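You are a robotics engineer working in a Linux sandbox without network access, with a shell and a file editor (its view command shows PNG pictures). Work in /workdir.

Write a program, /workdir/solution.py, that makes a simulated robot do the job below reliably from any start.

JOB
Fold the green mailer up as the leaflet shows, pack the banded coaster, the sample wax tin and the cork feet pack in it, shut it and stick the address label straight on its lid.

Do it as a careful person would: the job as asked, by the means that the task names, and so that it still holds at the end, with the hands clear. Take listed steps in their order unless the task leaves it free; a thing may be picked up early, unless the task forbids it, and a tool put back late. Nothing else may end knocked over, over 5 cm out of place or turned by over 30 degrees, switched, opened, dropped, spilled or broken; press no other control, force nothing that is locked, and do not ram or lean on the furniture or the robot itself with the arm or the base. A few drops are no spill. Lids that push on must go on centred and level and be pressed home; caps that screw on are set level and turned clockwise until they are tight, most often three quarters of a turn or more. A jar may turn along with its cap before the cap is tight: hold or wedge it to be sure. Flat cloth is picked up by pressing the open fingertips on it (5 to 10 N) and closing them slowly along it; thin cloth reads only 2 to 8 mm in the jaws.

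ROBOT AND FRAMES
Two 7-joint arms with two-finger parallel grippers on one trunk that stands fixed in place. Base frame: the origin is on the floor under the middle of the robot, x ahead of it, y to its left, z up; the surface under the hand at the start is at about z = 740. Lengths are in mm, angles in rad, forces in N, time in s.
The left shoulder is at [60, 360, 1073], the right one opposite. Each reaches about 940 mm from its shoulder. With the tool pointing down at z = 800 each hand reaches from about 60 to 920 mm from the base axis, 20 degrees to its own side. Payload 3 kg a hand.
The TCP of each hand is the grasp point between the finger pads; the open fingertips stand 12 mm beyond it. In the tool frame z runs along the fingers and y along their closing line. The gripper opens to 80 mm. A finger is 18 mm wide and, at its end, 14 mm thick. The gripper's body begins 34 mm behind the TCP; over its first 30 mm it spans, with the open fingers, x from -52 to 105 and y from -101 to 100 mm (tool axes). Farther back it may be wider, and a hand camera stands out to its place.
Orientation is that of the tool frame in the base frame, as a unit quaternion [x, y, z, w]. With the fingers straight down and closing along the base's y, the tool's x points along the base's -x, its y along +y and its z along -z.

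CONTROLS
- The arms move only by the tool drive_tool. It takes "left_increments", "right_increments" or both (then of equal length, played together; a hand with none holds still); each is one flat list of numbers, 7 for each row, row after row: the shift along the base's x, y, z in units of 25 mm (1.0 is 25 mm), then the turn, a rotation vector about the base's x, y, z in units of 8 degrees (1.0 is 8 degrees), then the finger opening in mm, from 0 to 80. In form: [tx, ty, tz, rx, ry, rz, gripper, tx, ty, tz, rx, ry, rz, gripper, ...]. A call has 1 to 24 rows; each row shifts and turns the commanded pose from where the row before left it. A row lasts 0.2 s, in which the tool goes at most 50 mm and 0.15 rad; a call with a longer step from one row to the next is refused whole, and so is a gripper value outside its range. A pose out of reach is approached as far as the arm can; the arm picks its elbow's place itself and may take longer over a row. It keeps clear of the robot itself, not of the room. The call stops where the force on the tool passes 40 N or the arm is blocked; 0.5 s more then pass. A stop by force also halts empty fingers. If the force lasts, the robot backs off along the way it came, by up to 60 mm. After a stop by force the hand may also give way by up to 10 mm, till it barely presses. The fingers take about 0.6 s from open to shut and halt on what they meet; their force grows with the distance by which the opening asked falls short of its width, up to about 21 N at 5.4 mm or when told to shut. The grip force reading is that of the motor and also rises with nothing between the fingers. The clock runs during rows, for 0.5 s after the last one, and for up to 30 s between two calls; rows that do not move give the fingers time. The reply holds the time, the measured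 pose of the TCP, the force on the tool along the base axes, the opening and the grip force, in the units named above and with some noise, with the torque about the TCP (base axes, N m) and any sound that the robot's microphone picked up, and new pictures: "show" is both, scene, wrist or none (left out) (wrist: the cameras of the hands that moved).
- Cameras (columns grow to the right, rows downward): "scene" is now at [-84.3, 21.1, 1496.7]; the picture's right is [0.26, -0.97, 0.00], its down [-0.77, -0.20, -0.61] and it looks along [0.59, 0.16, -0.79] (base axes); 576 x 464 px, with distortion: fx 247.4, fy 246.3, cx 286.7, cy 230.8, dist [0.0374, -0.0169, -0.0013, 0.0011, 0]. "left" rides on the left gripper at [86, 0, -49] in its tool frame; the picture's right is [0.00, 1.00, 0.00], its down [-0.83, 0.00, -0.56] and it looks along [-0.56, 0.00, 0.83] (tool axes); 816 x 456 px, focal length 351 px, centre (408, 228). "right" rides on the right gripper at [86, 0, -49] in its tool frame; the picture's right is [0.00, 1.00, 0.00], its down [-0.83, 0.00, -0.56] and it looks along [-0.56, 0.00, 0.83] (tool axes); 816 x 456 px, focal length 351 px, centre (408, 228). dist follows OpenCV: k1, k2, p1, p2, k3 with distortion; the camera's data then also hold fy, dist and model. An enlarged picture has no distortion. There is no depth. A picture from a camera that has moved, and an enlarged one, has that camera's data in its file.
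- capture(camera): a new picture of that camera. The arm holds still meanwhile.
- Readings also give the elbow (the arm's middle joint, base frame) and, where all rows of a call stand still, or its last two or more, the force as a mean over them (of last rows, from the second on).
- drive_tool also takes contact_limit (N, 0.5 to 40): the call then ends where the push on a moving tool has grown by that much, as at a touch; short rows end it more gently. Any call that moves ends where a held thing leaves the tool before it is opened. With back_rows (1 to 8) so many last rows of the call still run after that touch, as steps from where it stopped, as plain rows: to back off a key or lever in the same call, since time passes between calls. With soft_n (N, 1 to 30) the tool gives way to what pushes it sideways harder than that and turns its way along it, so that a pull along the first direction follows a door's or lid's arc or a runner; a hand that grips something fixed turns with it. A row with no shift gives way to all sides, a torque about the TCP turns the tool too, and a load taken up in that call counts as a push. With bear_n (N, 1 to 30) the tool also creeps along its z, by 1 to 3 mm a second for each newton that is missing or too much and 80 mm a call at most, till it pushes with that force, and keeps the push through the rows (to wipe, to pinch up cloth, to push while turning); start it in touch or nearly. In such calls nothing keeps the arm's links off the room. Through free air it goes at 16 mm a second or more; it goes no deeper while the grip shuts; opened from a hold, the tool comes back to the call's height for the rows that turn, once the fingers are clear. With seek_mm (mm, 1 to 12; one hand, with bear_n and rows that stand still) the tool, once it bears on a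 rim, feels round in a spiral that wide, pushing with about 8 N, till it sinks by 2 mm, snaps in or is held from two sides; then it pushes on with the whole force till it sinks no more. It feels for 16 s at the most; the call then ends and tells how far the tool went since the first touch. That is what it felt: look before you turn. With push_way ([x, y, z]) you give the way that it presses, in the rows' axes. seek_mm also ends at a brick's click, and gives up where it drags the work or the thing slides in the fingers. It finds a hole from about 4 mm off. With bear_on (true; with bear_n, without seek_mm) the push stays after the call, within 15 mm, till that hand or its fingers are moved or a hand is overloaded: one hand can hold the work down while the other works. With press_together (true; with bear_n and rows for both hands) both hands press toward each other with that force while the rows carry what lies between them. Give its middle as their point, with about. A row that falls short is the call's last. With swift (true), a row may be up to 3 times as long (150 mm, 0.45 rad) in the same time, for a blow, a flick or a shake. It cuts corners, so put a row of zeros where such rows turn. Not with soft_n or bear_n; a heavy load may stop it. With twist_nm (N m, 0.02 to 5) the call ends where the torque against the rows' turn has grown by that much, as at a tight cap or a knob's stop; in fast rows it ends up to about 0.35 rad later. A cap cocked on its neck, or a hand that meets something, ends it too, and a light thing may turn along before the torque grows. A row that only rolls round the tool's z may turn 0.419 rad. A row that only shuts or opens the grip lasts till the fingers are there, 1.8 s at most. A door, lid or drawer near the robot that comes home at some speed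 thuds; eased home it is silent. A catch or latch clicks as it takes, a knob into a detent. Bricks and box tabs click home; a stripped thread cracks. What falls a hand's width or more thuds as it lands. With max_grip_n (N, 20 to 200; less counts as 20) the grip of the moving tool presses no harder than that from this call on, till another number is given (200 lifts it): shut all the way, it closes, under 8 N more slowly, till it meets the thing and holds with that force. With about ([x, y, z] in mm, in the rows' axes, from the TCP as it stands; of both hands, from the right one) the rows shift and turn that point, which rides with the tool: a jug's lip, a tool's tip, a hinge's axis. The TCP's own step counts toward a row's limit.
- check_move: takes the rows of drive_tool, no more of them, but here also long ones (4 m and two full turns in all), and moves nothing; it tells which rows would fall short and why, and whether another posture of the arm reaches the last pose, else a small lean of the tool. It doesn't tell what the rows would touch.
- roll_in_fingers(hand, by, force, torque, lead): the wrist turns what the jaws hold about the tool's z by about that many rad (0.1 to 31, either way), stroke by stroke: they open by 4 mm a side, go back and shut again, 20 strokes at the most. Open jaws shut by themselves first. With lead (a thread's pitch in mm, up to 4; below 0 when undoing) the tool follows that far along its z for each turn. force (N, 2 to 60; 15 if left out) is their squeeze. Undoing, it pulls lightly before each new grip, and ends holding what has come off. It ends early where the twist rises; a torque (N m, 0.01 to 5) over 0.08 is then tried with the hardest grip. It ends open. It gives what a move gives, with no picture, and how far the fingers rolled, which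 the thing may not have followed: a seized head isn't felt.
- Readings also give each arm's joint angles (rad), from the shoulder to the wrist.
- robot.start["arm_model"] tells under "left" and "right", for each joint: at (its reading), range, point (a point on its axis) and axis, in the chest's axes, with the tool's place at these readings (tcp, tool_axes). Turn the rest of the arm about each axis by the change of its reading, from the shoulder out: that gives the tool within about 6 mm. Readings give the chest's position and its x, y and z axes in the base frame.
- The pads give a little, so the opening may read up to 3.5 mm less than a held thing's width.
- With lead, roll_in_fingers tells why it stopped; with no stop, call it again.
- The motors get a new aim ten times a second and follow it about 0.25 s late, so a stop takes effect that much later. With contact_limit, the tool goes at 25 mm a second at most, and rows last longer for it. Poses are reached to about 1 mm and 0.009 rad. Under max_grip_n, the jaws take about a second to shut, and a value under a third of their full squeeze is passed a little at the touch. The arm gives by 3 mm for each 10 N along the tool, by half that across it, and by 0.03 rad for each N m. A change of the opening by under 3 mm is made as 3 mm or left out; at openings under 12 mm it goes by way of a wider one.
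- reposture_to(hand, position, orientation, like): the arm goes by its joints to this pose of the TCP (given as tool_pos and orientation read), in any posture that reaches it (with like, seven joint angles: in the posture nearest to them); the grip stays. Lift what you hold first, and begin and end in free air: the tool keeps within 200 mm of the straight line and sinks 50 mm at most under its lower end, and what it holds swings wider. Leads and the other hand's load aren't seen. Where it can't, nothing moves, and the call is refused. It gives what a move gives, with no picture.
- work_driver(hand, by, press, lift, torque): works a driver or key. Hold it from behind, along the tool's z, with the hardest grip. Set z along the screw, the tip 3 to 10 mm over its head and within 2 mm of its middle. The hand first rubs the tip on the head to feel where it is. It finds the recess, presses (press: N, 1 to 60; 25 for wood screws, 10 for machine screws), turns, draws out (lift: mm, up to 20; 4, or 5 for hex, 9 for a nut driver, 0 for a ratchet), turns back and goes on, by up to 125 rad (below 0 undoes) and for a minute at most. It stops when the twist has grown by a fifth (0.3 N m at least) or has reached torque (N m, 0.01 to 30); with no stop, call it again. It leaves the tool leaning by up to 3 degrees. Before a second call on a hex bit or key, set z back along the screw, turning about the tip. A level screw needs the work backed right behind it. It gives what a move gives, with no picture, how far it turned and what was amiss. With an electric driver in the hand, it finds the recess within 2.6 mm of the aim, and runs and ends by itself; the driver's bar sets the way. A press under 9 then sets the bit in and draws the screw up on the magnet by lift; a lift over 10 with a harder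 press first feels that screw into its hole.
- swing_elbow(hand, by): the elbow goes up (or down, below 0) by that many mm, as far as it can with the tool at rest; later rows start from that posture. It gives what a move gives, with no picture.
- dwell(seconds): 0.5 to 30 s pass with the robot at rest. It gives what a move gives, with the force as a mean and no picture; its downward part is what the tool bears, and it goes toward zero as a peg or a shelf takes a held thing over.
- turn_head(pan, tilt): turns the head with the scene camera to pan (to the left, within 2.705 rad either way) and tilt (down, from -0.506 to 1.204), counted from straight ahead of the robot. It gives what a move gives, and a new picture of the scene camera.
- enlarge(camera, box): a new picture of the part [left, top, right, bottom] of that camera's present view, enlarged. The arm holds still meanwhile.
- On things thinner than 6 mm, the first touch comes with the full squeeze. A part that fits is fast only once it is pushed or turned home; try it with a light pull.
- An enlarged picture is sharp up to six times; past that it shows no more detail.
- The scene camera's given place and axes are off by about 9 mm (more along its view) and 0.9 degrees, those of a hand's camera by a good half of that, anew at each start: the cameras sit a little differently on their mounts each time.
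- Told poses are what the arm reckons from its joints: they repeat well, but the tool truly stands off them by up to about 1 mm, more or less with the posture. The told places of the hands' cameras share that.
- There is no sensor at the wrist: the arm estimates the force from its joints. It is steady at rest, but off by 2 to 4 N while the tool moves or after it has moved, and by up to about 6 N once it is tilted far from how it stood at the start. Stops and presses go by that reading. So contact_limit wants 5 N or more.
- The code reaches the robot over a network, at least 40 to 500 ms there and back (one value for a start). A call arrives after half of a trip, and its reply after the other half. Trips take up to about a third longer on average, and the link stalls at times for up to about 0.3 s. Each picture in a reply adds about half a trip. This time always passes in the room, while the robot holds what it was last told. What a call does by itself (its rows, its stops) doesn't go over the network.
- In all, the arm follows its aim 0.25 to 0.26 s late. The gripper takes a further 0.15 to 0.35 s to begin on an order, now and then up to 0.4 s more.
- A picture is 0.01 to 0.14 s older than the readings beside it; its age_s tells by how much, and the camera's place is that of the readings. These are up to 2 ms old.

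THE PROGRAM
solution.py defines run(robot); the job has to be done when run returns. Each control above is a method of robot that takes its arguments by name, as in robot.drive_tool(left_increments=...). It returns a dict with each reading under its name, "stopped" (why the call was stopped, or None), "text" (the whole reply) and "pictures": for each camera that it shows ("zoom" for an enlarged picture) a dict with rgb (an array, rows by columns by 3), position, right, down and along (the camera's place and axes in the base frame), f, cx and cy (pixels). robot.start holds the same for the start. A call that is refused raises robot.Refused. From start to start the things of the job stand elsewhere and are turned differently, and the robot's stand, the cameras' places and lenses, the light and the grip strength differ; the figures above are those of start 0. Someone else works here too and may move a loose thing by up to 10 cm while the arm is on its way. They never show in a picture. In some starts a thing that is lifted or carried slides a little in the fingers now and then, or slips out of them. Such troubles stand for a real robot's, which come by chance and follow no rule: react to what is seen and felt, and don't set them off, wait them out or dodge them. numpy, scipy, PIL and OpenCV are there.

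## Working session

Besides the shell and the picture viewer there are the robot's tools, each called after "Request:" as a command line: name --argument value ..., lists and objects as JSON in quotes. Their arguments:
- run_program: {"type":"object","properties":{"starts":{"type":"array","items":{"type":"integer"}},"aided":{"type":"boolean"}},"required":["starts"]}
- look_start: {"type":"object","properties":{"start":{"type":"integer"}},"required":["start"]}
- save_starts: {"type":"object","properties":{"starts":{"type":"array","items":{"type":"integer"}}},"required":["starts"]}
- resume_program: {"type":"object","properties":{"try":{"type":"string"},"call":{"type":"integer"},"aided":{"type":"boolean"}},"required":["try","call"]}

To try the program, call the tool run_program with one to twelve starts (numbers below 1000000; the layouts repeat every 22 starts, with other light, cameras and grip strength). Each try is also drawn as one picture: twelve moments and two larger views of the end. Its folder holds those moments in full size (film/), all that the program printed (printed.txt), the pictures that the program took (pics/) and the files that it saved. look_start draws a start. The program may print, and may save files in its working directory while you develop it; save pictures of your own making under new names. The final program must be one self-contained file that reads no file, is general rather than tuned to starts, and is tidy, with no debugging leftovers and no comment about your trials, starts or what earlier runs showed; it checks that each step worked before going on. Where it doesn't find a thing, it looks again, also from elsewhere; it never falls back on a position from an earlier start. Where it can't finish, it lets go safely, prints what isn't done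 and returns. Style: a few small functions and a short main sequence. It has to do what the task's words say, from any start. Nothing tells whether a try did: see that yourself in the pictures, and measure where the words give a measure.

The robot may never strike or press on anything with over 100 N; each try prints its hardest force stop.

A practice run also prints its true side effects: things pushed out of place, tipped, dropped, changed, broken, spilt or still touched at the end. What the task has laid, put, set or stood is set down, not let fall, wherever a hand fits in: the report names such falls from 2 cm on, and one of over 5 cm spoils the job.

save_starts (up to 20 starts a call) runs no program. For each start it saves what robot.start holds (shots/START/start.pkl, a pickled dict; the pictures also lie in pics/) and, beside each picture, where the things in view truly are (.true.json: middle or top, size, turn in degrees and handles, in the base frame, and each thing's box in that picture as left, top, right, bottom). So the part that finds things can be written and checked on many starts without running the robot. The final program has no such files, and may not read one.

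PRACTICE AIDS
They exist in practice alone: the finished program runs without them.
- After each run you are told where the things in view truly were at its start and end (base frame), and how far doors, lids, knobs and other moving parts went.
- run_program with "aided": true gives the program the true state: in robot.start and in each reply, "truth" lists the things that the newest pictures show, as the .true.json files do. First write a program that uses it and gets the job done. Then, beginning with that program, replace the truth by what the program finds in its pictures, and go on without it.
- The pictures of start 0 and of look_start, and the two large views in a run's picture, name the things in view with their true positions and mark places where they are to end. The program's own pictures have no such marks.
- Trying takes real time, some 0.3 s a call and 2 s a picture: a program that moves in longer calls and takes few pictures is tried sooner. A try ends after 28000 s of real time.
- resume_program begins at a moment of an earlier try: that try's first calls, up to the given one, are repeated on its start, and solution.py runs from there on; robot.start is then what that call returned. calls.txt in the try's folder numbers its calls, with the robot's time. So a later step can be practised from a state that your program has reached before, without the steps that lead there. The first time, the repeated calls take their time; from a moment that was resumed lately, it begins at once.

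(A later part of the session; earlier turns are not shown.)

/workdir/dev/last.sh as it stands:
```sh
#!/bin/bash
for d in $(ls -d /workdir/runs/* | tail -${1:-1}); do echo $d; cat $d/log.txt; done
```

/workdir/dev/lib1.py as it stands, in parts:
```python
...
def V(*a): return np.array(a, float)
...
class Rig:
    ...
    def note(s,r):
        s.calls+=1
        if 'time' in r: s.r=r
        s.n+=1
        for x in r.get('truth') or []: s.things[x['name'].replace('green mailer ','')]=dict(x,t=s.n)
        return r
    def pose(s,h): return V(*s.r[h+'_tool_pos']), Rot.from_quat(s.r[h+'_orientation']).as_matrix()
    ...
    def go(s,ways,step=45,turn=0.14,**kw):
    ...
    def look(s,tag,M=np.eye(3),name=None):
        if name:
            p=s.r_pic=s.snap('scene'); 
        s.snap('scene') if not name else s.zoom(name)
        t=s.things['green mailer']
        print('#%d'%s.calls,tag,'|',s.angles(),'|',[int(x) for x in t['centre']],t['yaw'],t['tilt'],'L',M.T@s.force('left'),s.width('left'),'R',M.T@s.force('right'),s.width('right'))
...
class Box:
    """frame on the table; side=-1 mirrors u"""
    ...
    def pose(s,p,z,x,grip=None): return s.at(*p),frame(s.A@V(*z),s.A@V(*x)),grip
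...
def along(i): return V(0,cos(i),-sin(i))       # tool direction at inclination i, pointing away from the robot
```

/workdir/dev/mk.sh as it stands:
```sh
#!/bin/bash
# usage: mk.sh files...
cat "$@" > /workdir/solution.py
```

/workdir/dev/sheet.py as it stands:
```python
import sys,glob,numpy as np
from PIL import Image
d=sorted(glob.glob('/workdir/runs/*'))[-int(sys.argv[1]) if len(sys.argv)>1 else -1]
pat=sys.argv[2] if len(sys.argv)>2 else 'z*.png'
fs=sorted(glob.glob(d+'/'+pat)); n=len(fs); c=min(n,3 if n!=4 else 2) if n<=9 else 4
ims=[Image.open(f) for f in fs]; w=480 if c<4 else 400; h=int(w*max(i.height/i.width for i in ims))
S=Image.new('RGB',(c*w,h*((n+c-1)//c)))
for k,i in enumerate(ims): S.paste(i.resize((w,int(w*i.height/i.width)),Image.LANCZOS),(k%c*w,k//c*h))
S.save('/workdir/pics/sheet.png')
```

View /workdir/pics/leaf.png

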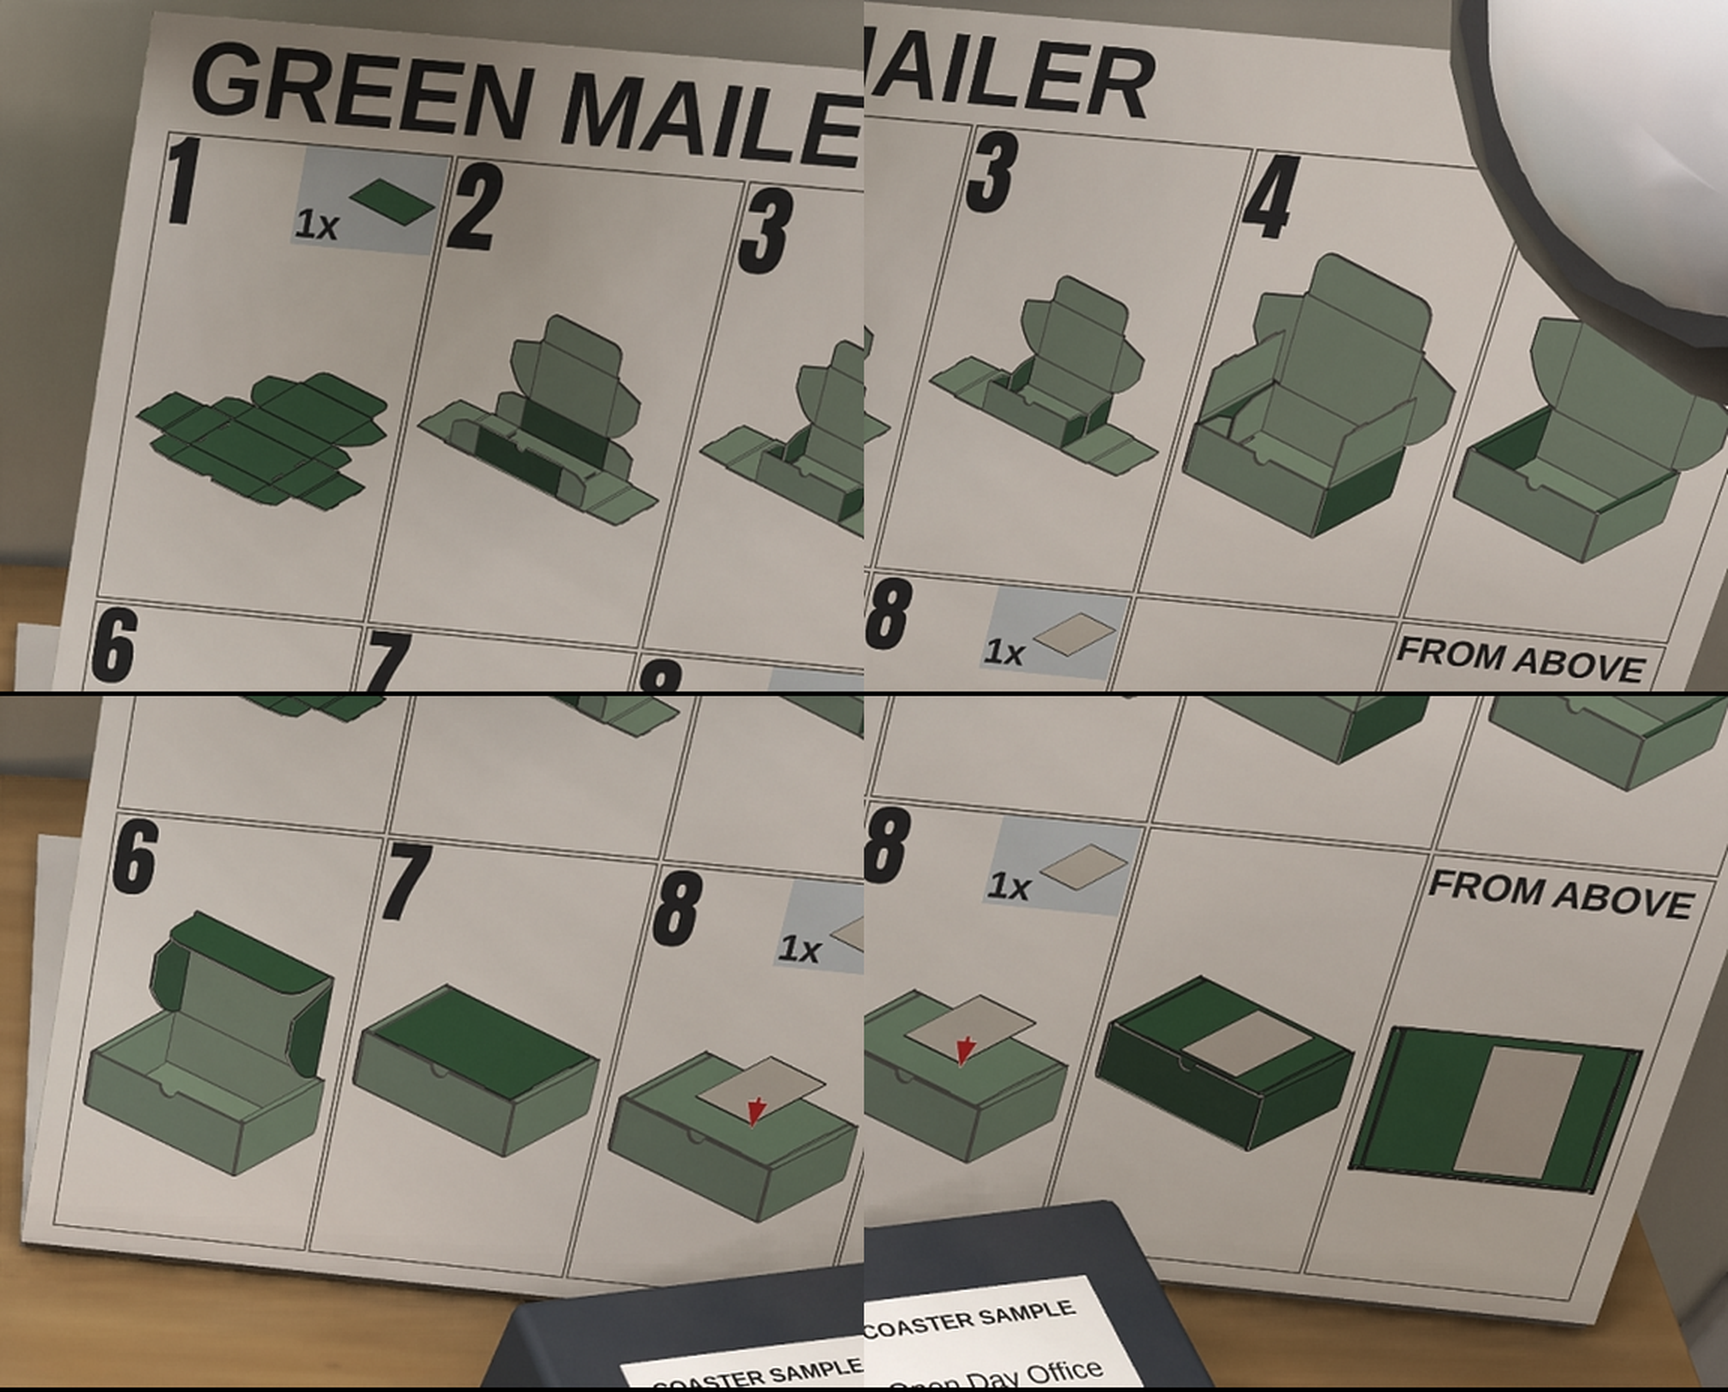

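View /workdir/pics/lay.png

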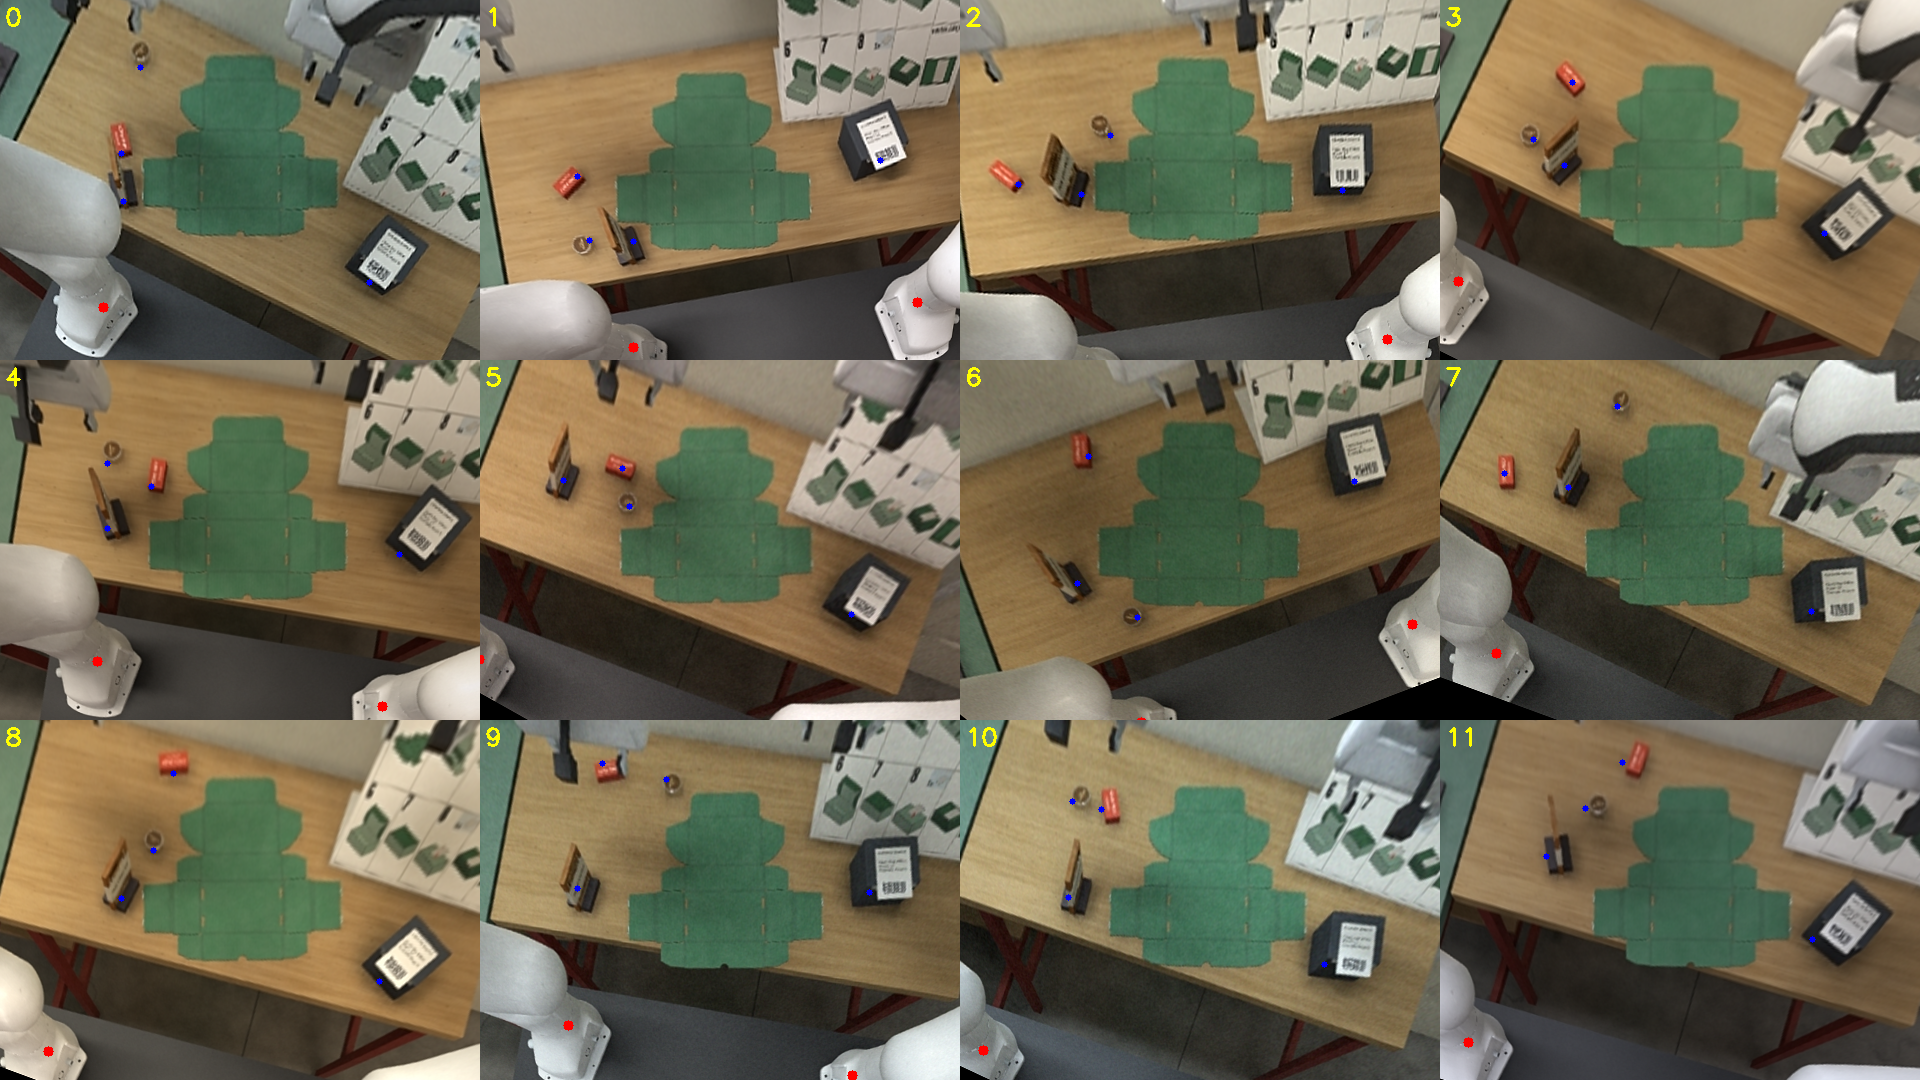

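View /workdir/runs/036_start1/film.png

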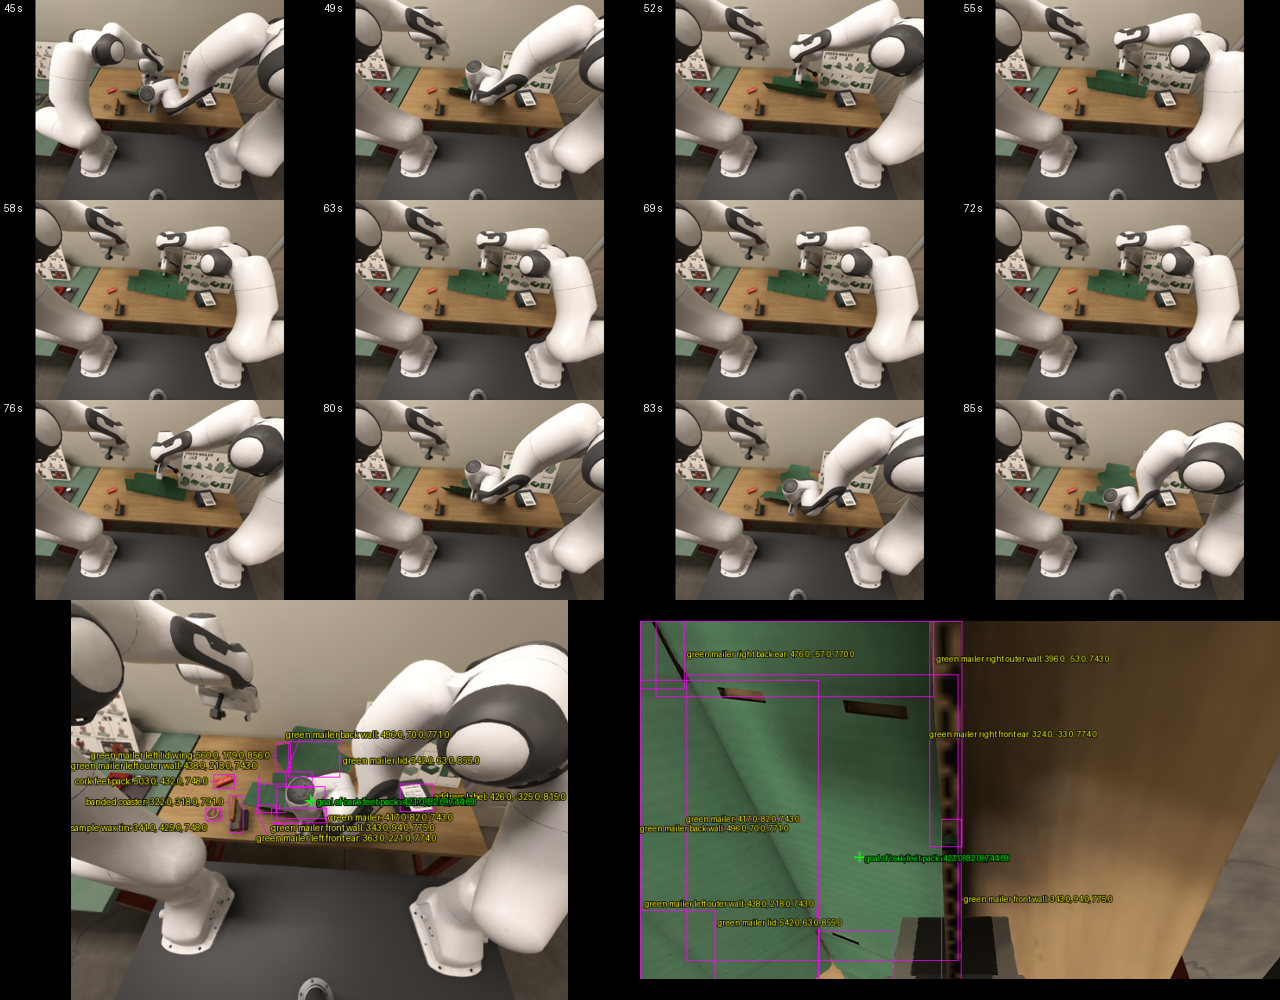

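```bash
cd /workdir; cat runs/036_start1/log.txt; cat runs/036_start1/printed.txt | tail -30; cat shots/1/pics/000_scene.true.json | python3 -c "
import json,sys
d=json.load(sys.stdin)
print(d.keys())
for t in d['things']: print(t)"
```

```text
#3 (55, 75) | BW=45 FW=23 | [451, 77, 798] -99.0 51 L [ 0.2 -0.3 -0.5] 80.0 R [-0.7 -0.9  4.1] 2.4
#5 (66, 94) | BW=52 FW=34 | [464, 75, 804] -99.0 59 L [0.3 0.  0.1] 80.0 R [-0.1 -0.6  2.7] 2.5
#7 (80, 113) | BW=68 FW=41 | [481, 72, 806] -99.0 71 L [-0.4  0.7  0.6] 80.0 R [ 0.2 -2.3  5.1] 2.5
#9 (95, 122) | BW=86 FW=37 | [499, 68, 805] -99.0 86 L [ 0.2 -0.1  0.9] 80.0 R [ 0.4 -2.4  7.4] 2.5
#11 (110, 125) | BW=100 FW=26 | [515, 66, 804] -99.0 100 L [ 0.2  0.8 -0.1] 80.0 R [-0.7  0.2 17.3] 2.5
SHORT right [ 5.  -0.7 12.4] 1 [ 0.3  0.8  0.2  1.3  0.2  1.5 -0.9]
#13 (125, 125) | BW=116 FW=11 | [531, 64, 799] -99.0 116 L [ 0.2  0.6 -0.2] 80.0 R [-3.7  5.1 25.7] 2.5
#16 (140, 125) | BW=137 FW=-13 L=3 ROW=-2 | [531, 63, 786] -99.0 140 L [ 0.3  0.2 -0.3] 80.0 R [1.5 1.3 9.7] 2.6
NOTE 17 ['the right wrist leant on something, up to 64 N', 'hardest press of base, trunk or arm so far: 64 N', 'stopped in row 3 (right hand): the arm was blocked (hand on something outside); the commanded pose is now the measured one']
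#18 (155, 125) | BW=136 FW=-12 L=5 ROW=-2 | [531, 63, 788] -99.0 140 L [ 0.6 -0.5  0.1] 80.0 R [ 1.6 -0.5  3.1] 2.5
NOTE 19 ['the right wrist leant on something, up to 44 N', 'hardest press of base, trunk or arm so far: 64 N', 'stopped in row 2 (right hand): the arm was blocked (hand on something outside); the commanded pose is now the measured one']
#20 (165, 125) | BW=134 FW=-8 L=3 ROW=-1 | [531, 63, 789] -99.0 137 L [-0.2 -0.4  0. ] 80.0 R [ 0.9 -1.1  2.4] 2.5
NOTE 21 ['the right wrist leant on something, up to 65 N', 'hardest press of base, trunk or arm so far: 65 N', 'stopped in row 3 (right hand): the arm was blocked (hand on something outside); the commanded pose is now the measured one']
#23 (172, 125) | BW=135 FW=-6 ROW=-1 | [523, 64, 787] -99.0 135 L [-0.6  0.2 -0.3] 80.0 R [-1.1  4.3  4.2] 2.5
#25 held | BW=134 FW=-6 L=1 ROW=-1 | [524, 64, 788] -99.0 135 L [-0.8  0.2 -0.2] 80.0 R [-2.   1.7  2.5] 2.5
NOTE 26 ['the right wrist leant on something, up to 80 N', 'hardest press of base, trunk or arm so far: 79 N', 'stopped in row 4 (right hand): the arm was blocked (hand on something outside); the commanded pose is now the measured one']
#27 (155, 125) | BW=134 FW=-7 L=3 ROW=-1 | [526, 64, 788] -99.0 137 L [ 0.3 -1.5 -0.1] 80.0 R [-0.  -0.4  2.8] 2.5
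NOTE 28 ['the right wrist leant on something, up to 9 N', 'hardest press of base, trunk or arm so far: 79 N']
#29 (140, 125) | BW=136 FW=-14 L=4 ROW=-1 | [529, 64, 787] -99.0 140 L [-0.5 -0.7  0.2] 80.0 R [-1.4 -1.9  6.1] 2.5
NOTE 30 ['hardest press of base, trunk or arm so far: 79 N']
#31 (120, 120) | BW=119 L=1 ROW=-1 | [513, 67, 798] -100.0 120 L [-0.1  0.4  0.4] 80.0 R [0.5 0.8 2.9] 2.5
NOTE 32 ['hardest press of base, trunk or arm so far: 79 N']
#33 (100, 105) | BW=100 FW=4 L=1 ROW=-1 | [491, 70, 805] -99.0 101 L [-1.   0.1  0.3] 80.0 R [-0.7  1.3  0. ] 2.4
NOTE 34 ['hardest press of base, trunk or arm so far: 79 N']
#35 (80, 85) | BW=82 FW=3 LOW=-1 | [468, 74, 805] -99.0 82 L [-0.   0.7 -0.7] 80.0 R [ 1.1  0.7 -0.1] 2.4
NOTE 36 ['hardest press of base, trunk or arm so far: 79 N']
#38 (62, 72) | BW=64 FW=8 | [449, 77, 800] -99.0 64 L [-0.5  0.4 -0.3] 80.0 R [ 0.3 -0.2  4.1] 2.4
NOTE 39 ['hardest press of base, trunk or arm so far: 79 N']
#40 45 | BW=62 FW=24 | [433, 80, 789] -99.0 47 L [ 0.2  0.4 -0.4] 80.0 R [ 2.4 -0.8  7.7] 2.4
NOTE 41 ['hardest press of base, trunk or arm so far: 79 N']
#42 25 | BW=62 FW=45 | [422, 82, 770] -99.0 26 L [ 0.3  0.4 -0.2] 80.0 R [-1.6 -2.5  5.5] 2.5
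NOTE 43 ['hardest press of base, trunk or arm so far: 79 N']
#45 0 | BW=62 FW=70 | [417, 82, 743] -99.0 1 L [ 0.1  0.4 -0.3] 80.0 R [-0.4  2.5  5.1] 2.5
dict_keys(['time_s', 'things'])
{'name': 'green mailer', 'centre': [410.0, 85.0, 741.0], 'size': [206.0, 128.0, 3.0], 'yaw': -99.0, 'tilt': 0, 'foot_top_z': [740.0, 743.0], 'box': [235, 218, 304, 260]}
{'name': 'banded coaster', 'centre': [322.0, 318.0, 791.0], 'size': [95.0, 95.0, 12.0], 'yaw': -90.0, 'tilt': 90, 'foot_top_z': [744.0, 839.0], 'box': [183, 227, 199, 269]}
{'name': 'green mailer inside', 'top': [414.0, 84.0, 743.0], 'size': [162.0, 101.0], 'yaw': -99.0}
{'name': 'sample wax tin', 'centre': [341.0, 425.0, 748.0], 'size': [44.0, 44.0, 16.0], 'yaw': -175.0, 'tilt': 0, 'foot_top_z': [740.0, 756.0], 'box': [156, 241, 173, 255]}
{'name': 'cork feet pack', 'centre': [503.0, 432.0, 748.0], 'size': [70.0, 36.0, 16.0], 'yaw': 126.0, 'tilt': 0, 'foot_top_z': [740.0, 756.0], 'box': [165, 202, 189, 218]}
{'name': 'address label', 'centre': [426.0, -325.0, 815.0], 'size': [76.0, 114.0, 0.0], 'yaw': -77.0, 'tilt': 0, 'foot_top_z': [814.0, 816.0], 'box': [381, 213, 419, 245]}
{'name': 'green mailer left inner wall', 'centre': [443.0, 292.0, 741.0], 'handles': [[447.0, 317.0, 741.0]], 'moves': 'turns', 'axis': [0.99, -0.16, 0.0], 'pivot': [438.0, 260.0, 741.0], 'now': 0.0, 'shut_open': [90.0, 0.0], 'box': [197, 212, 227, 243]}
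{'name': 'green mailer left wall top', 'centre': [437.0, 257.0, 741.0], 'moves': 'turns', 'axis': [0.99, -0.16, 0.0], 'pivot': [437.0, 253.0, 741.0], 'now': 0.0, 'shut_open': [90.0, 0.0], 'box': [215, 214, 229, 243]}
{'name': 'coaster stand', 'centre': [322.0, 318.0, 748.0], 'size': [60.0, 80.0, 16.0], 'yaw': -80.0, 'tilt': 0, 'foot_top_z': [740.0, 756.0], 'box': [184, 243, 206, 268]}
{'name': 'green mailer tuck flap', 'centre': [693.0, 40.0, 741.0], 'handles': [[714.0, 37.0, 741.0]], 'moves': 'turns', 'axis': [-0.16, -0.99, 0.0], 'pivot': [663.0, 45.0, 741.0], 'now': -0.0, 'shut_open': [90.0, 0.0], 'box': [265, 172, 310, 189]}
{'name': 'green mailer right lid wing', 'centre': [584.0, -61.0, 741.0], 'handles': [[593.0, -88.0, 741.0]], 'moves': 'turns', 'axis': [-0.99, 0.16, 0.0], 'pivot': [585.0, -36.0, 741.0], 'now': 0.0, 'shut_open': [90.0, 0.0], 'box': [305, 190, 324, 214]}
{'name': 'green mailer left outer wall', 'centre': [432.0, 220.0, 741.0], 'moves': 'turns', 'axis': [0.99, -0.16, 0.0], 'pivot': [426.0, 187.0, 741.0], 'now': 0.0, 'shut_open': [90.0, 0.0], 'box': [215, 214, 247, 248]}
{'name': 'green mailer lid', 'centre': [601.0, 55.0, 741.0], 'moves': 'turns', 'axis': [-0.16, -0.99, 0.0], 'pivot': [540.0, 64.0, 741.0], 'now': -0.0, 'shut_open': [90.0, 0.0], 'box': [256, 181, 310, 214]}
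{'name': 'green mailer left front ear', 'centre': [335.0, 227.0, 741.0], 'handles': [[343.0, 249.0, 741.0]], 'moves': 'turns', 'axis': [0.99, -0.16, 0.0], 'pivot': [329.0, 199.0, 741.0], 'now': -0.0, 'shut_open': [90.0, 0.0], 'box': [214, 245, 236, 265]}
{'name': 'green mailer left back ear', 'centre': [525.0, 197.0, 741.0], 'handles': [[525.0, 221.0, 741.0]], 'moves': 'turns', 'axis': [0.99, -0.16, 0.0], 'pivot': [523.0, 168.0, 741.0], 'now': 0.0, 'shut_open': [90.0, 0.0], 'box': [233, 204, 253, 218]}
{'name': 'mailer leaflet', 'centre': [650.0, -335.0, 873.0], 'size': [420.0, 193.0, 265.0], 'yaw': -94.0, 'tilt': 0, 'foot_top_z': [740.0, 1005.0], 'box': [329, 116, 470, 219]}
```

```bash
cd /workdir; cat > dev/h1.py <<'E'
FH=V(0,-63.8,1.45); BH=V(0,63.8,1.45)
def wall_grip(b,u,incl,tilt=0,grip=0,dv=0,dz=0):
    hinge=BH-127.6*along(tilt)+V(u,dv,dz)
    return b.pose(hinge-57*along(incl),along(incl),OUT,grip)
def main(g):
    b=Box((412,84),-99); S=1; H=-1; M=b.M; U=45
    def st(tag,name=None):
        g.look(tag,M,name); t=g.things.get('back wall'); print('    back hinge',M.T@(V(*t['pivot'])-b.c),g.n-t['t'])
    for t,i,dz,dv in ((55,70,0,8),(70,85,0,0),(85,95,0,-15),(90,97,0,-50),(90,100,0,-110),(100,105,-1,-120),(115,110,-1,-120),(130,115,-1,-120),(145,120,0,-120),(155,125,0,-120),(163,125,0,-120),(170,125,0,-120)):
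        g.go({S:[wall_grip(b,U,i,t,dv=dv,dz=dz)]},step=11); st((t,i),'t%d'%t if t in (145,170) else None)
    g.note(g.robot.dwell(seconds=3)); st('held')
    for t,i in ((155,125),(140,120),(120,110),(100,100),(85,95)):
        g.go({S:[wall_grip(b,U,i,t,dv=-120)]},step=11); st((t,i),'t%d'%t if t in (85,) else None)
    for t,i,dv in ((85,90,-60),(80,90,0),(65,90,0),(45,90,0),(25,90,0),(10,90,0),(0,90,0)):
        g.go({S:[wall_grip(b,U,i,t,dv=dv)]},step=11); st(t,'t%d'%t if t in (0,) else None)
E
dev/mk.sh dev/lib1.py dev/h1.py
```

```text
(no output)
```

Request:
resume_program --try "033_start1" --call 51 --aided true

```text
start 1: the program ran to its end; ended at 89 s after 55 calls; force stops 9, the hardest at 58 N; side effects: pk box front is still touched; picture: runs/037_start1/film.png
truly, at the start (base frame, mm): green mailer middle [410.0, 85.0, 741.0], turned -99.0 degrees; banded coaster middle [322.0, 318.0, 791.0], turned -90.0 degrees; green mailer inside top [414.0, 84.0, 743.0], turned -99.0 degrees; sample wax tin middle [341.0, 425.0, 748.0], turned -175.0 degrees; cork feet pack middle [503.0, 432.0, 748.0], turned 126.0 degrees; address label middle [426.0, -325.0, 815.0], turned -77.0 degrees; green mailer left inner wall middle [443.0, 292.0, 741.0], turned to 0.0 degrees (shut 90.0, open 0.0); green mailer left wall top middle [437.0, 257.0, 741.0], turned to 0.0 degrees (shut 90.0, open 0.0); coaster stand middle [322.0, 318.0, 748.0], turned -80.0 degrees; green mailer tuck flap middle [693.0, 40.0, 741.0], turned to -0.0 degrees (shut 90.0, open 0.0); green mailer right lid wing middle [584.0, -61.0, 741.0], turned to 0.0 degrees (shut 90.0, open 0.0); green mailer left outer wall middle [432.0, 220.0, 741.0], turned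 to 0.0 degrees (shut 90.0, open 0.0); green mailer lid middle [601.0, 55.0, 741.0], turned to -0.0 degrees (shut 90.0, open 0.0); green mailer left front ear middle [335.0, 227.0, 741.0], turned to -0.0 degrees (shut 90.0, open 0.0); green mailer left back ear middle [525.0, 197.0, 741.0], turned to 0.0 degrees (shut 90.0, open 0.0); mailer leaflet middle [650.0, -335.0, 873.0], turned -94.0 degrees
truly, at the end (base frame, mm): green mailer middle [407.0, 86.0, 805.0], turned -99.0 degrees; banded coaster middle [322.0, 318.0, 791.0], turned -49.0 degrees; sample wax tin middle [341.0, 425.0, 748.0], turned -175.0 degrees; cork feet pack middle [503.0, 432.0, 748.0], turned 126.0 degrees; address label middle [426.0, -325.0, 815.0], turned -77.0 degrees; green mailer front wall middle [397.0, 87.0, 902.0], turned to 2.7 degrees (shut 90.0, open 0.0); green mailer right front ear middle [377.0, -40.0, 901.0], turned to 0.0 degrees (shut 90.0, open 0.0); green mailer right outer wall middle [385.0, -50.0, 805.0], turned to -0.1 degrees (shut 90.0, open 0.0); green mailer left front ear middle [418.0, 214.0, 901.0], turned to 0.0 degrees (shut 90.0, open 0.0); green mailer right wall top middle [379.0, -86.0, 805.0], turned to -0.0 degrees (shut 90.0, open 0.0); green mailer back wall middle [447.0, 79.0, 742.0], turned to 83.4 degrees (shut 90.0, open 0.0); green mailer right inner wall middle [373.0, -122.0, 805.0], turned to -0.0 degrees (shut 90.0, open 0.0); green mailer right back ear middle [425.0, -48.0, 742.0], turned to 0.4 degrees (shut 90.0, open 0.0); green mailer left outer wall middle [429.0, 221.0, 805.0], turned to 0.6 degrees (shut 90.0, open 0.0); green mailer lid middle [542.0, 63.0, 748.0], turned to 5.8 degrees (shut 90.0, open 0.0); green mailer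 right lid wing middle [523.0, -52.0, 748.0], turned to 0.6 degrees (shut 90.0, open 0.0)
truly, parts that move: green mailer left inner wall turns from 90 (shut) to 0 (open) degrees: 0 at the start, 0 to 0 on the way, -0 at the end; green mailer left wall top turns from 90 (shut) to 0 (open) degrees: 0 at the start, 0 to 0 on the way, 0 at the end; green mailer tuck flap turns from 90 (shut) to 0 (open) degrees: -0 at the start, -0 to 0.5 on the way, 0.5 at the end; green mailer right lid wing turns from 90 (shut) to 0 (open) degrees: 0 at the start, 0 to 0.6 on the way, 0.6 at the end; green mailer left outer wall turns from 90 (shut) to 0 (open) degrees: 0 at the start, -0.1 to 2 on the way, 0.6 at the end; green mailer lid turns from 90 (shut) to 0 (open) degrees: -0 at the start, -0 to 26 on the way, 5.8 at the end; green mailer left front ear turns from 90 (shut) to 0 (open) degrees: -0 at the start, -0 to -0 on the way, 0 at the end; green mailer left back ear turns from 90 (shut) to 0 (open) degrees: 0 at the start, 0 to 0.1 on the way, 0.1 at the end
```

```bash
cd /workdir; dev/last.sh; python3 dev/sheet.py
```

```text
/workdir/runs/037_start1
#3 (55, 70) | BW=44 FW=19 L=6 | [452, 77, 798] -99.0 50 L [-0.1 -0.1 -0.5] 80.0 R [-0.2 -0.8  3.7] 2.5
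    back hinge [ 0.3 81.   9. ] 0
#5 (70, 85) | BW=51 FW=24 | [464, 75, 808] -99.0 60 L [-0.3 -0.2 -0.4] 80.0 R [-0.1 -0.9  2.3] 2.5
    back hinge [ 0.7 85.2 12. ] 0
#7 (85, 95) | BW=60 FW=26 | [474, 73, 810] -99.0 67 L [-0.2 -0.2 -0.6] 80.0 R [-0.8 -2.5  2.4] 2.5
    back hinge [ 0.4 87.1 11. ] 0
#9 (90, 97) | BW=58 FW=29 | [452, 76, 811] -99.0 67 L [-0.1 -0.1 -0.7] 80.0 R [0.5 0.5 1. ] 2.5
    back hinge [ 0.7 65.9 12. ] 0
#11 (90, 100) | BW=59 FW=32 L=8 | [392, 86, 810] -99.0 67 L [-0.1 -0.  -0.7] 80.0 R [-1.6  1.4  4.1] 2.5
    back hinge [ 2.2  5.4 12. ] 0
#13 (100, 105) | BW=69 FW=32 L=4 | [399, 86, 807] -99.0 72 L [-0.4 -0.1  0.6] 80.0 R [-1.  -1.3  4.8] 2.5
    back hinge [0.  6.1 6. ] 0
SHORT right [ 1.5  0.4 10.9] 1 [ 0.5  0.3  0.3  2.1  0.2  1.  -0.8]
#15 (115, 110) | BW=86 FW=27 | [414, 83, 805] -99.0 85 L [-0.7 -0.3  0.1] 80.0 R [ 4.6 -4.1 27.6] 2.6
    back hinge [0.9 7.2 1. ] 0
NOTE 16 ['stopped in row 3 (right hand): the force on the tool passed its limit at 41 N (the readings are from after the stop); the commanded pose is now the me']
#17 (130, 115) | BW=92 FW=23 | [422, 82, 805] -99.0 92 L [ 0.8 -0.1 -1.3] 80.0 R [-1.1 -0.4 10. ] 2.5
    back hinge [-0.3  8.1  1. ] 0
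NOTE 18 ['stopped in row 4 (right hand): the force on the tool passed its limit at 44 N (the readings are from after the stop); the commanded pose is now the me']
#20 (145, 120) | BW=100 FW=18 | [431, 81, 805] -99.0 100 L [ 0.4  1.  -0.6] 80.0 R [ 0.4 -0.4  6.6] 2.5
    back hinge [-0.3  8.1  2. ] 0
NOTE 21 ['stopped in row 4 (right hand): the force on the tool passed its limit at 46 N (the readings are from after the stop); the commanded pose is now the me']
#22 (155, 125) | BW=106 FW=14 | [440, 80, 803] -98.0 106 L [-0.   0.7 -0.5] 80.0 R [-1.8  0.   7.4] 2.5
    back hinge [-0.6 10.   2. ] 0
NOTE 23 ['stopped in row 4 (right hand): the force on the tool passed its limit at 48 N (the readings are from after the stop); the commanded pose is now the me']
#24 (163, 125) | BW=112 FW=10 | [447, 80, 801] -99.0 112 L [0.5 0.3 0.1] 80.0 R [-2.4  0.5  9.9] 2.5
    back hinge [-1.9 11.9  2. ] 0
NOTE 25 ['stopped in row 7 (right hand): the force on the tool passed its limit at 47 N (the readings are from after the stop); the commanded pose is now the me']
#27 (170, 125) | BW=138 FW=-18 L=7 RBE=-1 ROW=-2 | [433, 81, 787] -99.0 145 L [-0.8 -0.6  0.2] 80.0 R [-0.2 -0.2 11.1] 2.9
    back hinge [ -0.1 -31.4  10. ] 0
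#29 held | BW=138 FW=-18 L=7 RBE=-2 ROW=-2 | [433, 81, 787] -99.0 145 L [-0.9 -0.8  0.2] 80.0 R [-1.3 -0.9  7.4] 2.7
    back hinge [ -0.1 -31.4  11. ] 0
#31 (155, 125) | BW=140 FW=-38 L=26 RBE=-4 ROW=-2 | [410, 83, 786] -99.0 166 L [-0.5 -1.4  0. ] 80.0 R [-0.3  4.8 14.7] 2.9
    back hinge [  1.1 -64.6  31. ] 0
#33 (140, 120) | BW=135 FW=-26 L=12 RBE=-2 | [399, 85, 790] -99.0 148 L [-0.3 -1.5  0. ] 80.0 R [-1.3 -0.3  2.1] 2.4
    back hinge [  1.6 -67.6  16. ] 0
#35 (120, 110) | BW=119 FW=-15 L=8 | [383, 87, 801] -99.0 126 L [-0.6 -0.7  0.1] 80.0 R [0.7 1.6 1.5] 2.4
    back hinge [  1.4 -66.6   9. ] 0
#37 (100, 100) | BW=105 FW=-8 L=7 | [358, 91, 806] -99.0 108 L [-1.6 -0.3  0.4] 80.0 R [-1.7  1.4  1.6] 2.4
    back hinge [  1.7 -74.7   6. ] 0
#40 (85, 95) | BW=98 FW=-4 LOW=2 L=7 | [338, 94, 805] -99.0 98 L [-0.8 -0.1 -0.1] 80.0 R [1.5 1.4 4.5] 2.4
    back hinge [  1.1 -83.9   2. ] 0
#42 85 | BW=102 FW=-16 L=7 | [388, 87, 807] -99.0 106 L [-1.5  0.2 -0.6] 80.0 R [-1.5 -2.2  3.2] 2.4
    back hinge [  1.5 -41.3   6. ] 0
#44 80 | BW=104 FW=-16 L=7 | [436, 79, 805] -99.0 106 L [-1.1  0.1 -0.4] 80.0 R [ 1.4 -1.7  4.4] 2.4
    back hinge [0.9 7.2 4. ] 0
SHORT right [ 3.6 -0.4 10.9] 2 [ 0.6  0.2  0.3  2.3 -0.1  0.7 -0.5]
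#46 65 | BW=94 FW=-5 LOW=1 L=7 | [423, 81, 805] -99.0 94 L [-1.   0.4 -0.4] 80.0 R [ 5.2  2.1 26.4] 2.4
    back hinge [0.9 7.2 1. ] 0
NOTE 47 ['stopped in row 3 (right hand): the force on the tool passed its limit at 52 N (the readings are from after the stop); the commanded pose is now the me']
#48 45 | BW=91 FW=-3 LOW=1 L=6 | [418, 83, 805] -99.0 91 L [ 0.3 -0.5  0.2] 80.0 R [-0.4  0.1  3.8] 2.4
    back hinge [0.2 5.1 1. ] 0
NOTE 49 ['stopped in row 4 (right hand): the force on the tool passed its limit at 58 N (the readings are from after the stop); the commanded pose is now the me']
#50 25 | BW=87 L=6 | [412, 84, 805] -99.0 87 L [-0.9 -0.8 -0.1] 80.0 R [2.1 0.1 7. ] 2.4
    back hinge [0.5 3.1 1. ] 0
NOTE 51 ['stopped in row 3 (right hand): the force on the tool passed its limit at 46 N (the readings are from after the stop); the commanded pose is now the me']
#52 10 | BW=85 FW=1 L=6 | [409, 85, 805] -99.0 85 L [-0.4 -0.8 -0.5] 80.0 R [-0.1  0.6  2.5] 2.4
    back hinge [-0.3  2.   2. ] 0
NOTE 53 ['stopped in row 3 (right hand): the force on the tool passed its limit at 58 N (the readings are from after the stop); the commanded pose is now the me']
#55 0 | BW=83 FW=3 L=6 | [407, 86, 805] -99.0 83 L [-0.1 -0.4 -0.5] 80.0 R [-0.3 -2.   4.1] 2.4
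    back hinge [-0.3  2.   2. ] 0
```

```bash
cd /workdir; cat > dev/h1.py <<'E'
FH=V(0,-63.8,1.45); BH=V(0,63.8,1.45)
def wall_grip(b,u,incl,tilt=0,grip=0,dv=0,dz=0):
    hinge=BH-127.6*along(tilt)+V(u,dv,dz)
    return b.pose(hinge-57*along(incl),along(incl),OUT,grip)
def main(g):
    b=Box((412,84),-99); S=1; H=-1; M=b.M; U=45
    def st(tag,name=None):
        g.look(tag,M,name); t=g.things.get('back wall'); print('    back hinge',M.T@(V(*t['pivot'])-b.c),g.n-t['t'],'off',M.T@(g.pose('right')[0]-g.cmd['right'][0]))
    for t,i,dz,dv in ((45,90,0,0),(45,95,0,-60),(45,95,0,-120),(55,108,0,-120)):
        g.go({S:[wall_grip(b,U,i,t,dv=dv,dz=dz)]},step=11); st((t,i))
    for t,i in ((65,115),(78,122),(90,125),(105,125),(120,125)):
        g.go({S:[wall_grip(b,U,i,t,dv=-120)]},step=8,bear_n=5,push_way=[0,0,-1]); st((t,i))
    for t,i in ((135,125),(150,125),(160,130),(168,135),(174,135)):
        g.go({S:[wall_grip(b,U,i,t,dv=-120)]},step=11); st((t,i),'t%d'%t if t in (150,174) else None)
    g.note(g.robot.dwell(seconds=3)); st('held')
    for t,i in ((160,130),(140,120),(120,110),(105,100)):
        g.go({S:[wall_grip(b,U,i,t,dv=-120)]},step=11); st((t,i))
    for t,i,dv,dz in ((90,85,-135,5),(70,75,-150,5),(55,75,-130,0),(45,80,-60,0),(25,85,0,0),(10,90,0,0),(0,90,0,0)):
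        g.go({S:[wall_grip(b,U,i,t,dv=dv,dz=dz)]},step=11); st(t,'t%d'%t if t in (0,70) else None)
E
dev/mk.sh dev/lib1.py dev/h1.py
```

```text
(no output)
```

Request:
resume_program --try "033_start1" --call 51 --aided true

```text
start 1: the program ran to its end; ended at 92 s after 57 calls; force stops 4, the hardest at 50 N; side effects: pk box front is still touched; picture: runs/038_start1/film.png
truly, at the start (base frame, mm): green mailer middle [410.0, 85.0, 741.0], turned -99.0 degrees; banded coaster middle [322.0, 318.0, 791.0], turned -90.0 degrees; green mailer inside top [414.0, 84.0, 743.0], turned -99.0 degrees; sample wax tin middle [341.0, 425.0, 748.0], turned -175.0 degrees; cork feet pack middle [503.0, 432.0, 748.0], turned 126.0 degrees; address label middle [426.0, -325.0, 815.0], turned -77.0 degrees; green mailer left inner wall middle [443.0, 292.0, 741.0], turned to 0.0 degrees (shut 90.0, open 0.0); green mailer left wall top middle [437.0, 257.0, 741.0], turned to 0.0 degrees (shut 90.0, open 0.0); coaster stand middle [322.0, 318.0, 748.0], turned -80.0 degrees; green mailer tuck flap middle [693.0, 40.0, 741.0], turned to -0.0 degrees (shut 90.0, open 0.0); green mailer right lid wing middle [584.0, -61.0, 741.0], turned to 0.0 degrees (shut 90.0, open 0.0); green mailer left outer wall middle [432.0, 220.0, 741.0], turned to 0.0 degrees (shut 90.0, open 0.0); green mailer lid middle [601.0, 55.0, 741.0], turned to -0.0 degrees (shut 90.0, open 0.0); green mailer left front ear middle [335.0, 227.0, 741.0], turned to -0.0 degrees (shut 90.0, open 0.0); green mailer left back ear middle [525.0, 197.0, 741.0], turned to 0.0 degrees (shut 90.0, open 0.0); mailer leaflet middle [650.0, -335.0, 873.0], turned -94.0 degrees
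truly, at the end (base frame, mm): green mailer middle [421.0, 82.0, 742.0], turned -99.0 degrees; banded coaster middle [315.0, 329.0, 791.0], turned -79.0 degrees; green mailer inside top [425.0, 81.0, 743.0], turned -99.0 degrees; sample wax tin middle [341.0, 425.0, 748.0], turned -175.0 degrees; cork feet pack middle [503.0, 432.0, 748.0], turned 126.0 degrees; address label middle [426.0, -325.0, 815.0], turned -77.0 degrees; green mailer front wall middle [357.0, 92.0, 776.0], turned to 88.3 degrees (shut 90.0, open 0.0); green mailer right front ear middle [336.0, -35.0, 775.0], turned to -1.4 degrees (shut 90.0, open 0.0); green mailer right outer wall middle [399.0, -54.0, 742.0], turned to 0.6 degrees (shut 90.0, open 0.0); green mailer right wall top middle [394.0, -90.0, 743.0], turned to -0.0 degrees (shut 90.0, open 0.0); green mailer left front ear middle [376.0, 219.0, 775.0], turned to -1.4 degrees (shut 90.0, open 0.0); green mailer back wall middle [516.0, 66.0, 750.0], turned to 16.0 degrees (shut 90.0, open 0.0); green mailer right inner wall middle [388.0, -126.0, 743.0], turned to -0.0 degrees (shut 90.0, open 0.0); green mailer right back ear middle [494.0, -60.0, 750.0], turned to 0.1 degrees (shut 90.0, open 0.0); green mailer left outer wall middle [442.0, 217.0, 742.0], turned to 0.5 degrees (shut 90.0, open 0.0); green mailer left wall top middle [448.0, 253.0, 743.0], turned to 1.2 degrees (shut 90.0, open 0.0)
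truly, parts that move: green mailer left inner wall turns from 90 (shut) to 0 (open) degrees: 0 at the start, 0 to 1.4 on the way, 1.3 at the end; green mailer left wall top turns from 90 (shut) to 0 (open) degrees: 0 at the start, 0 to 1.2 on the way, 1.2 at the end; green mailer tuck flap turns from 90 (shut) to 0 (open) degrees: -0 at the start, -0 to -0 on the way, -0 at the end; green mailer right lid wing turns from 90 (shut) to 0 (open) degrees: 0 at the start, 0 to 0 on the way, 0 at the end; green mailer left outer wall turns from 90 (shut) to 0 (open) degrees: 0 at the start, -0.1 to 2.1 on the way, 0.5 at the end; green mailer lid turns from 90 (shut) to 0 (open) degrees: -0 at the start, -0 to 8.3 on the way, 0.9 at the end; green mailer left front ear turns from 90 (shut) to 0 (open) degrees: -0 at the start, -1.4 to -0 on the way, -1.4 at the end; green mailer left back ear turns from 90 (shut) to 0 (open) degrees: 0 at the start, 0 to 0.1 on the way, 0.1 at the end
```

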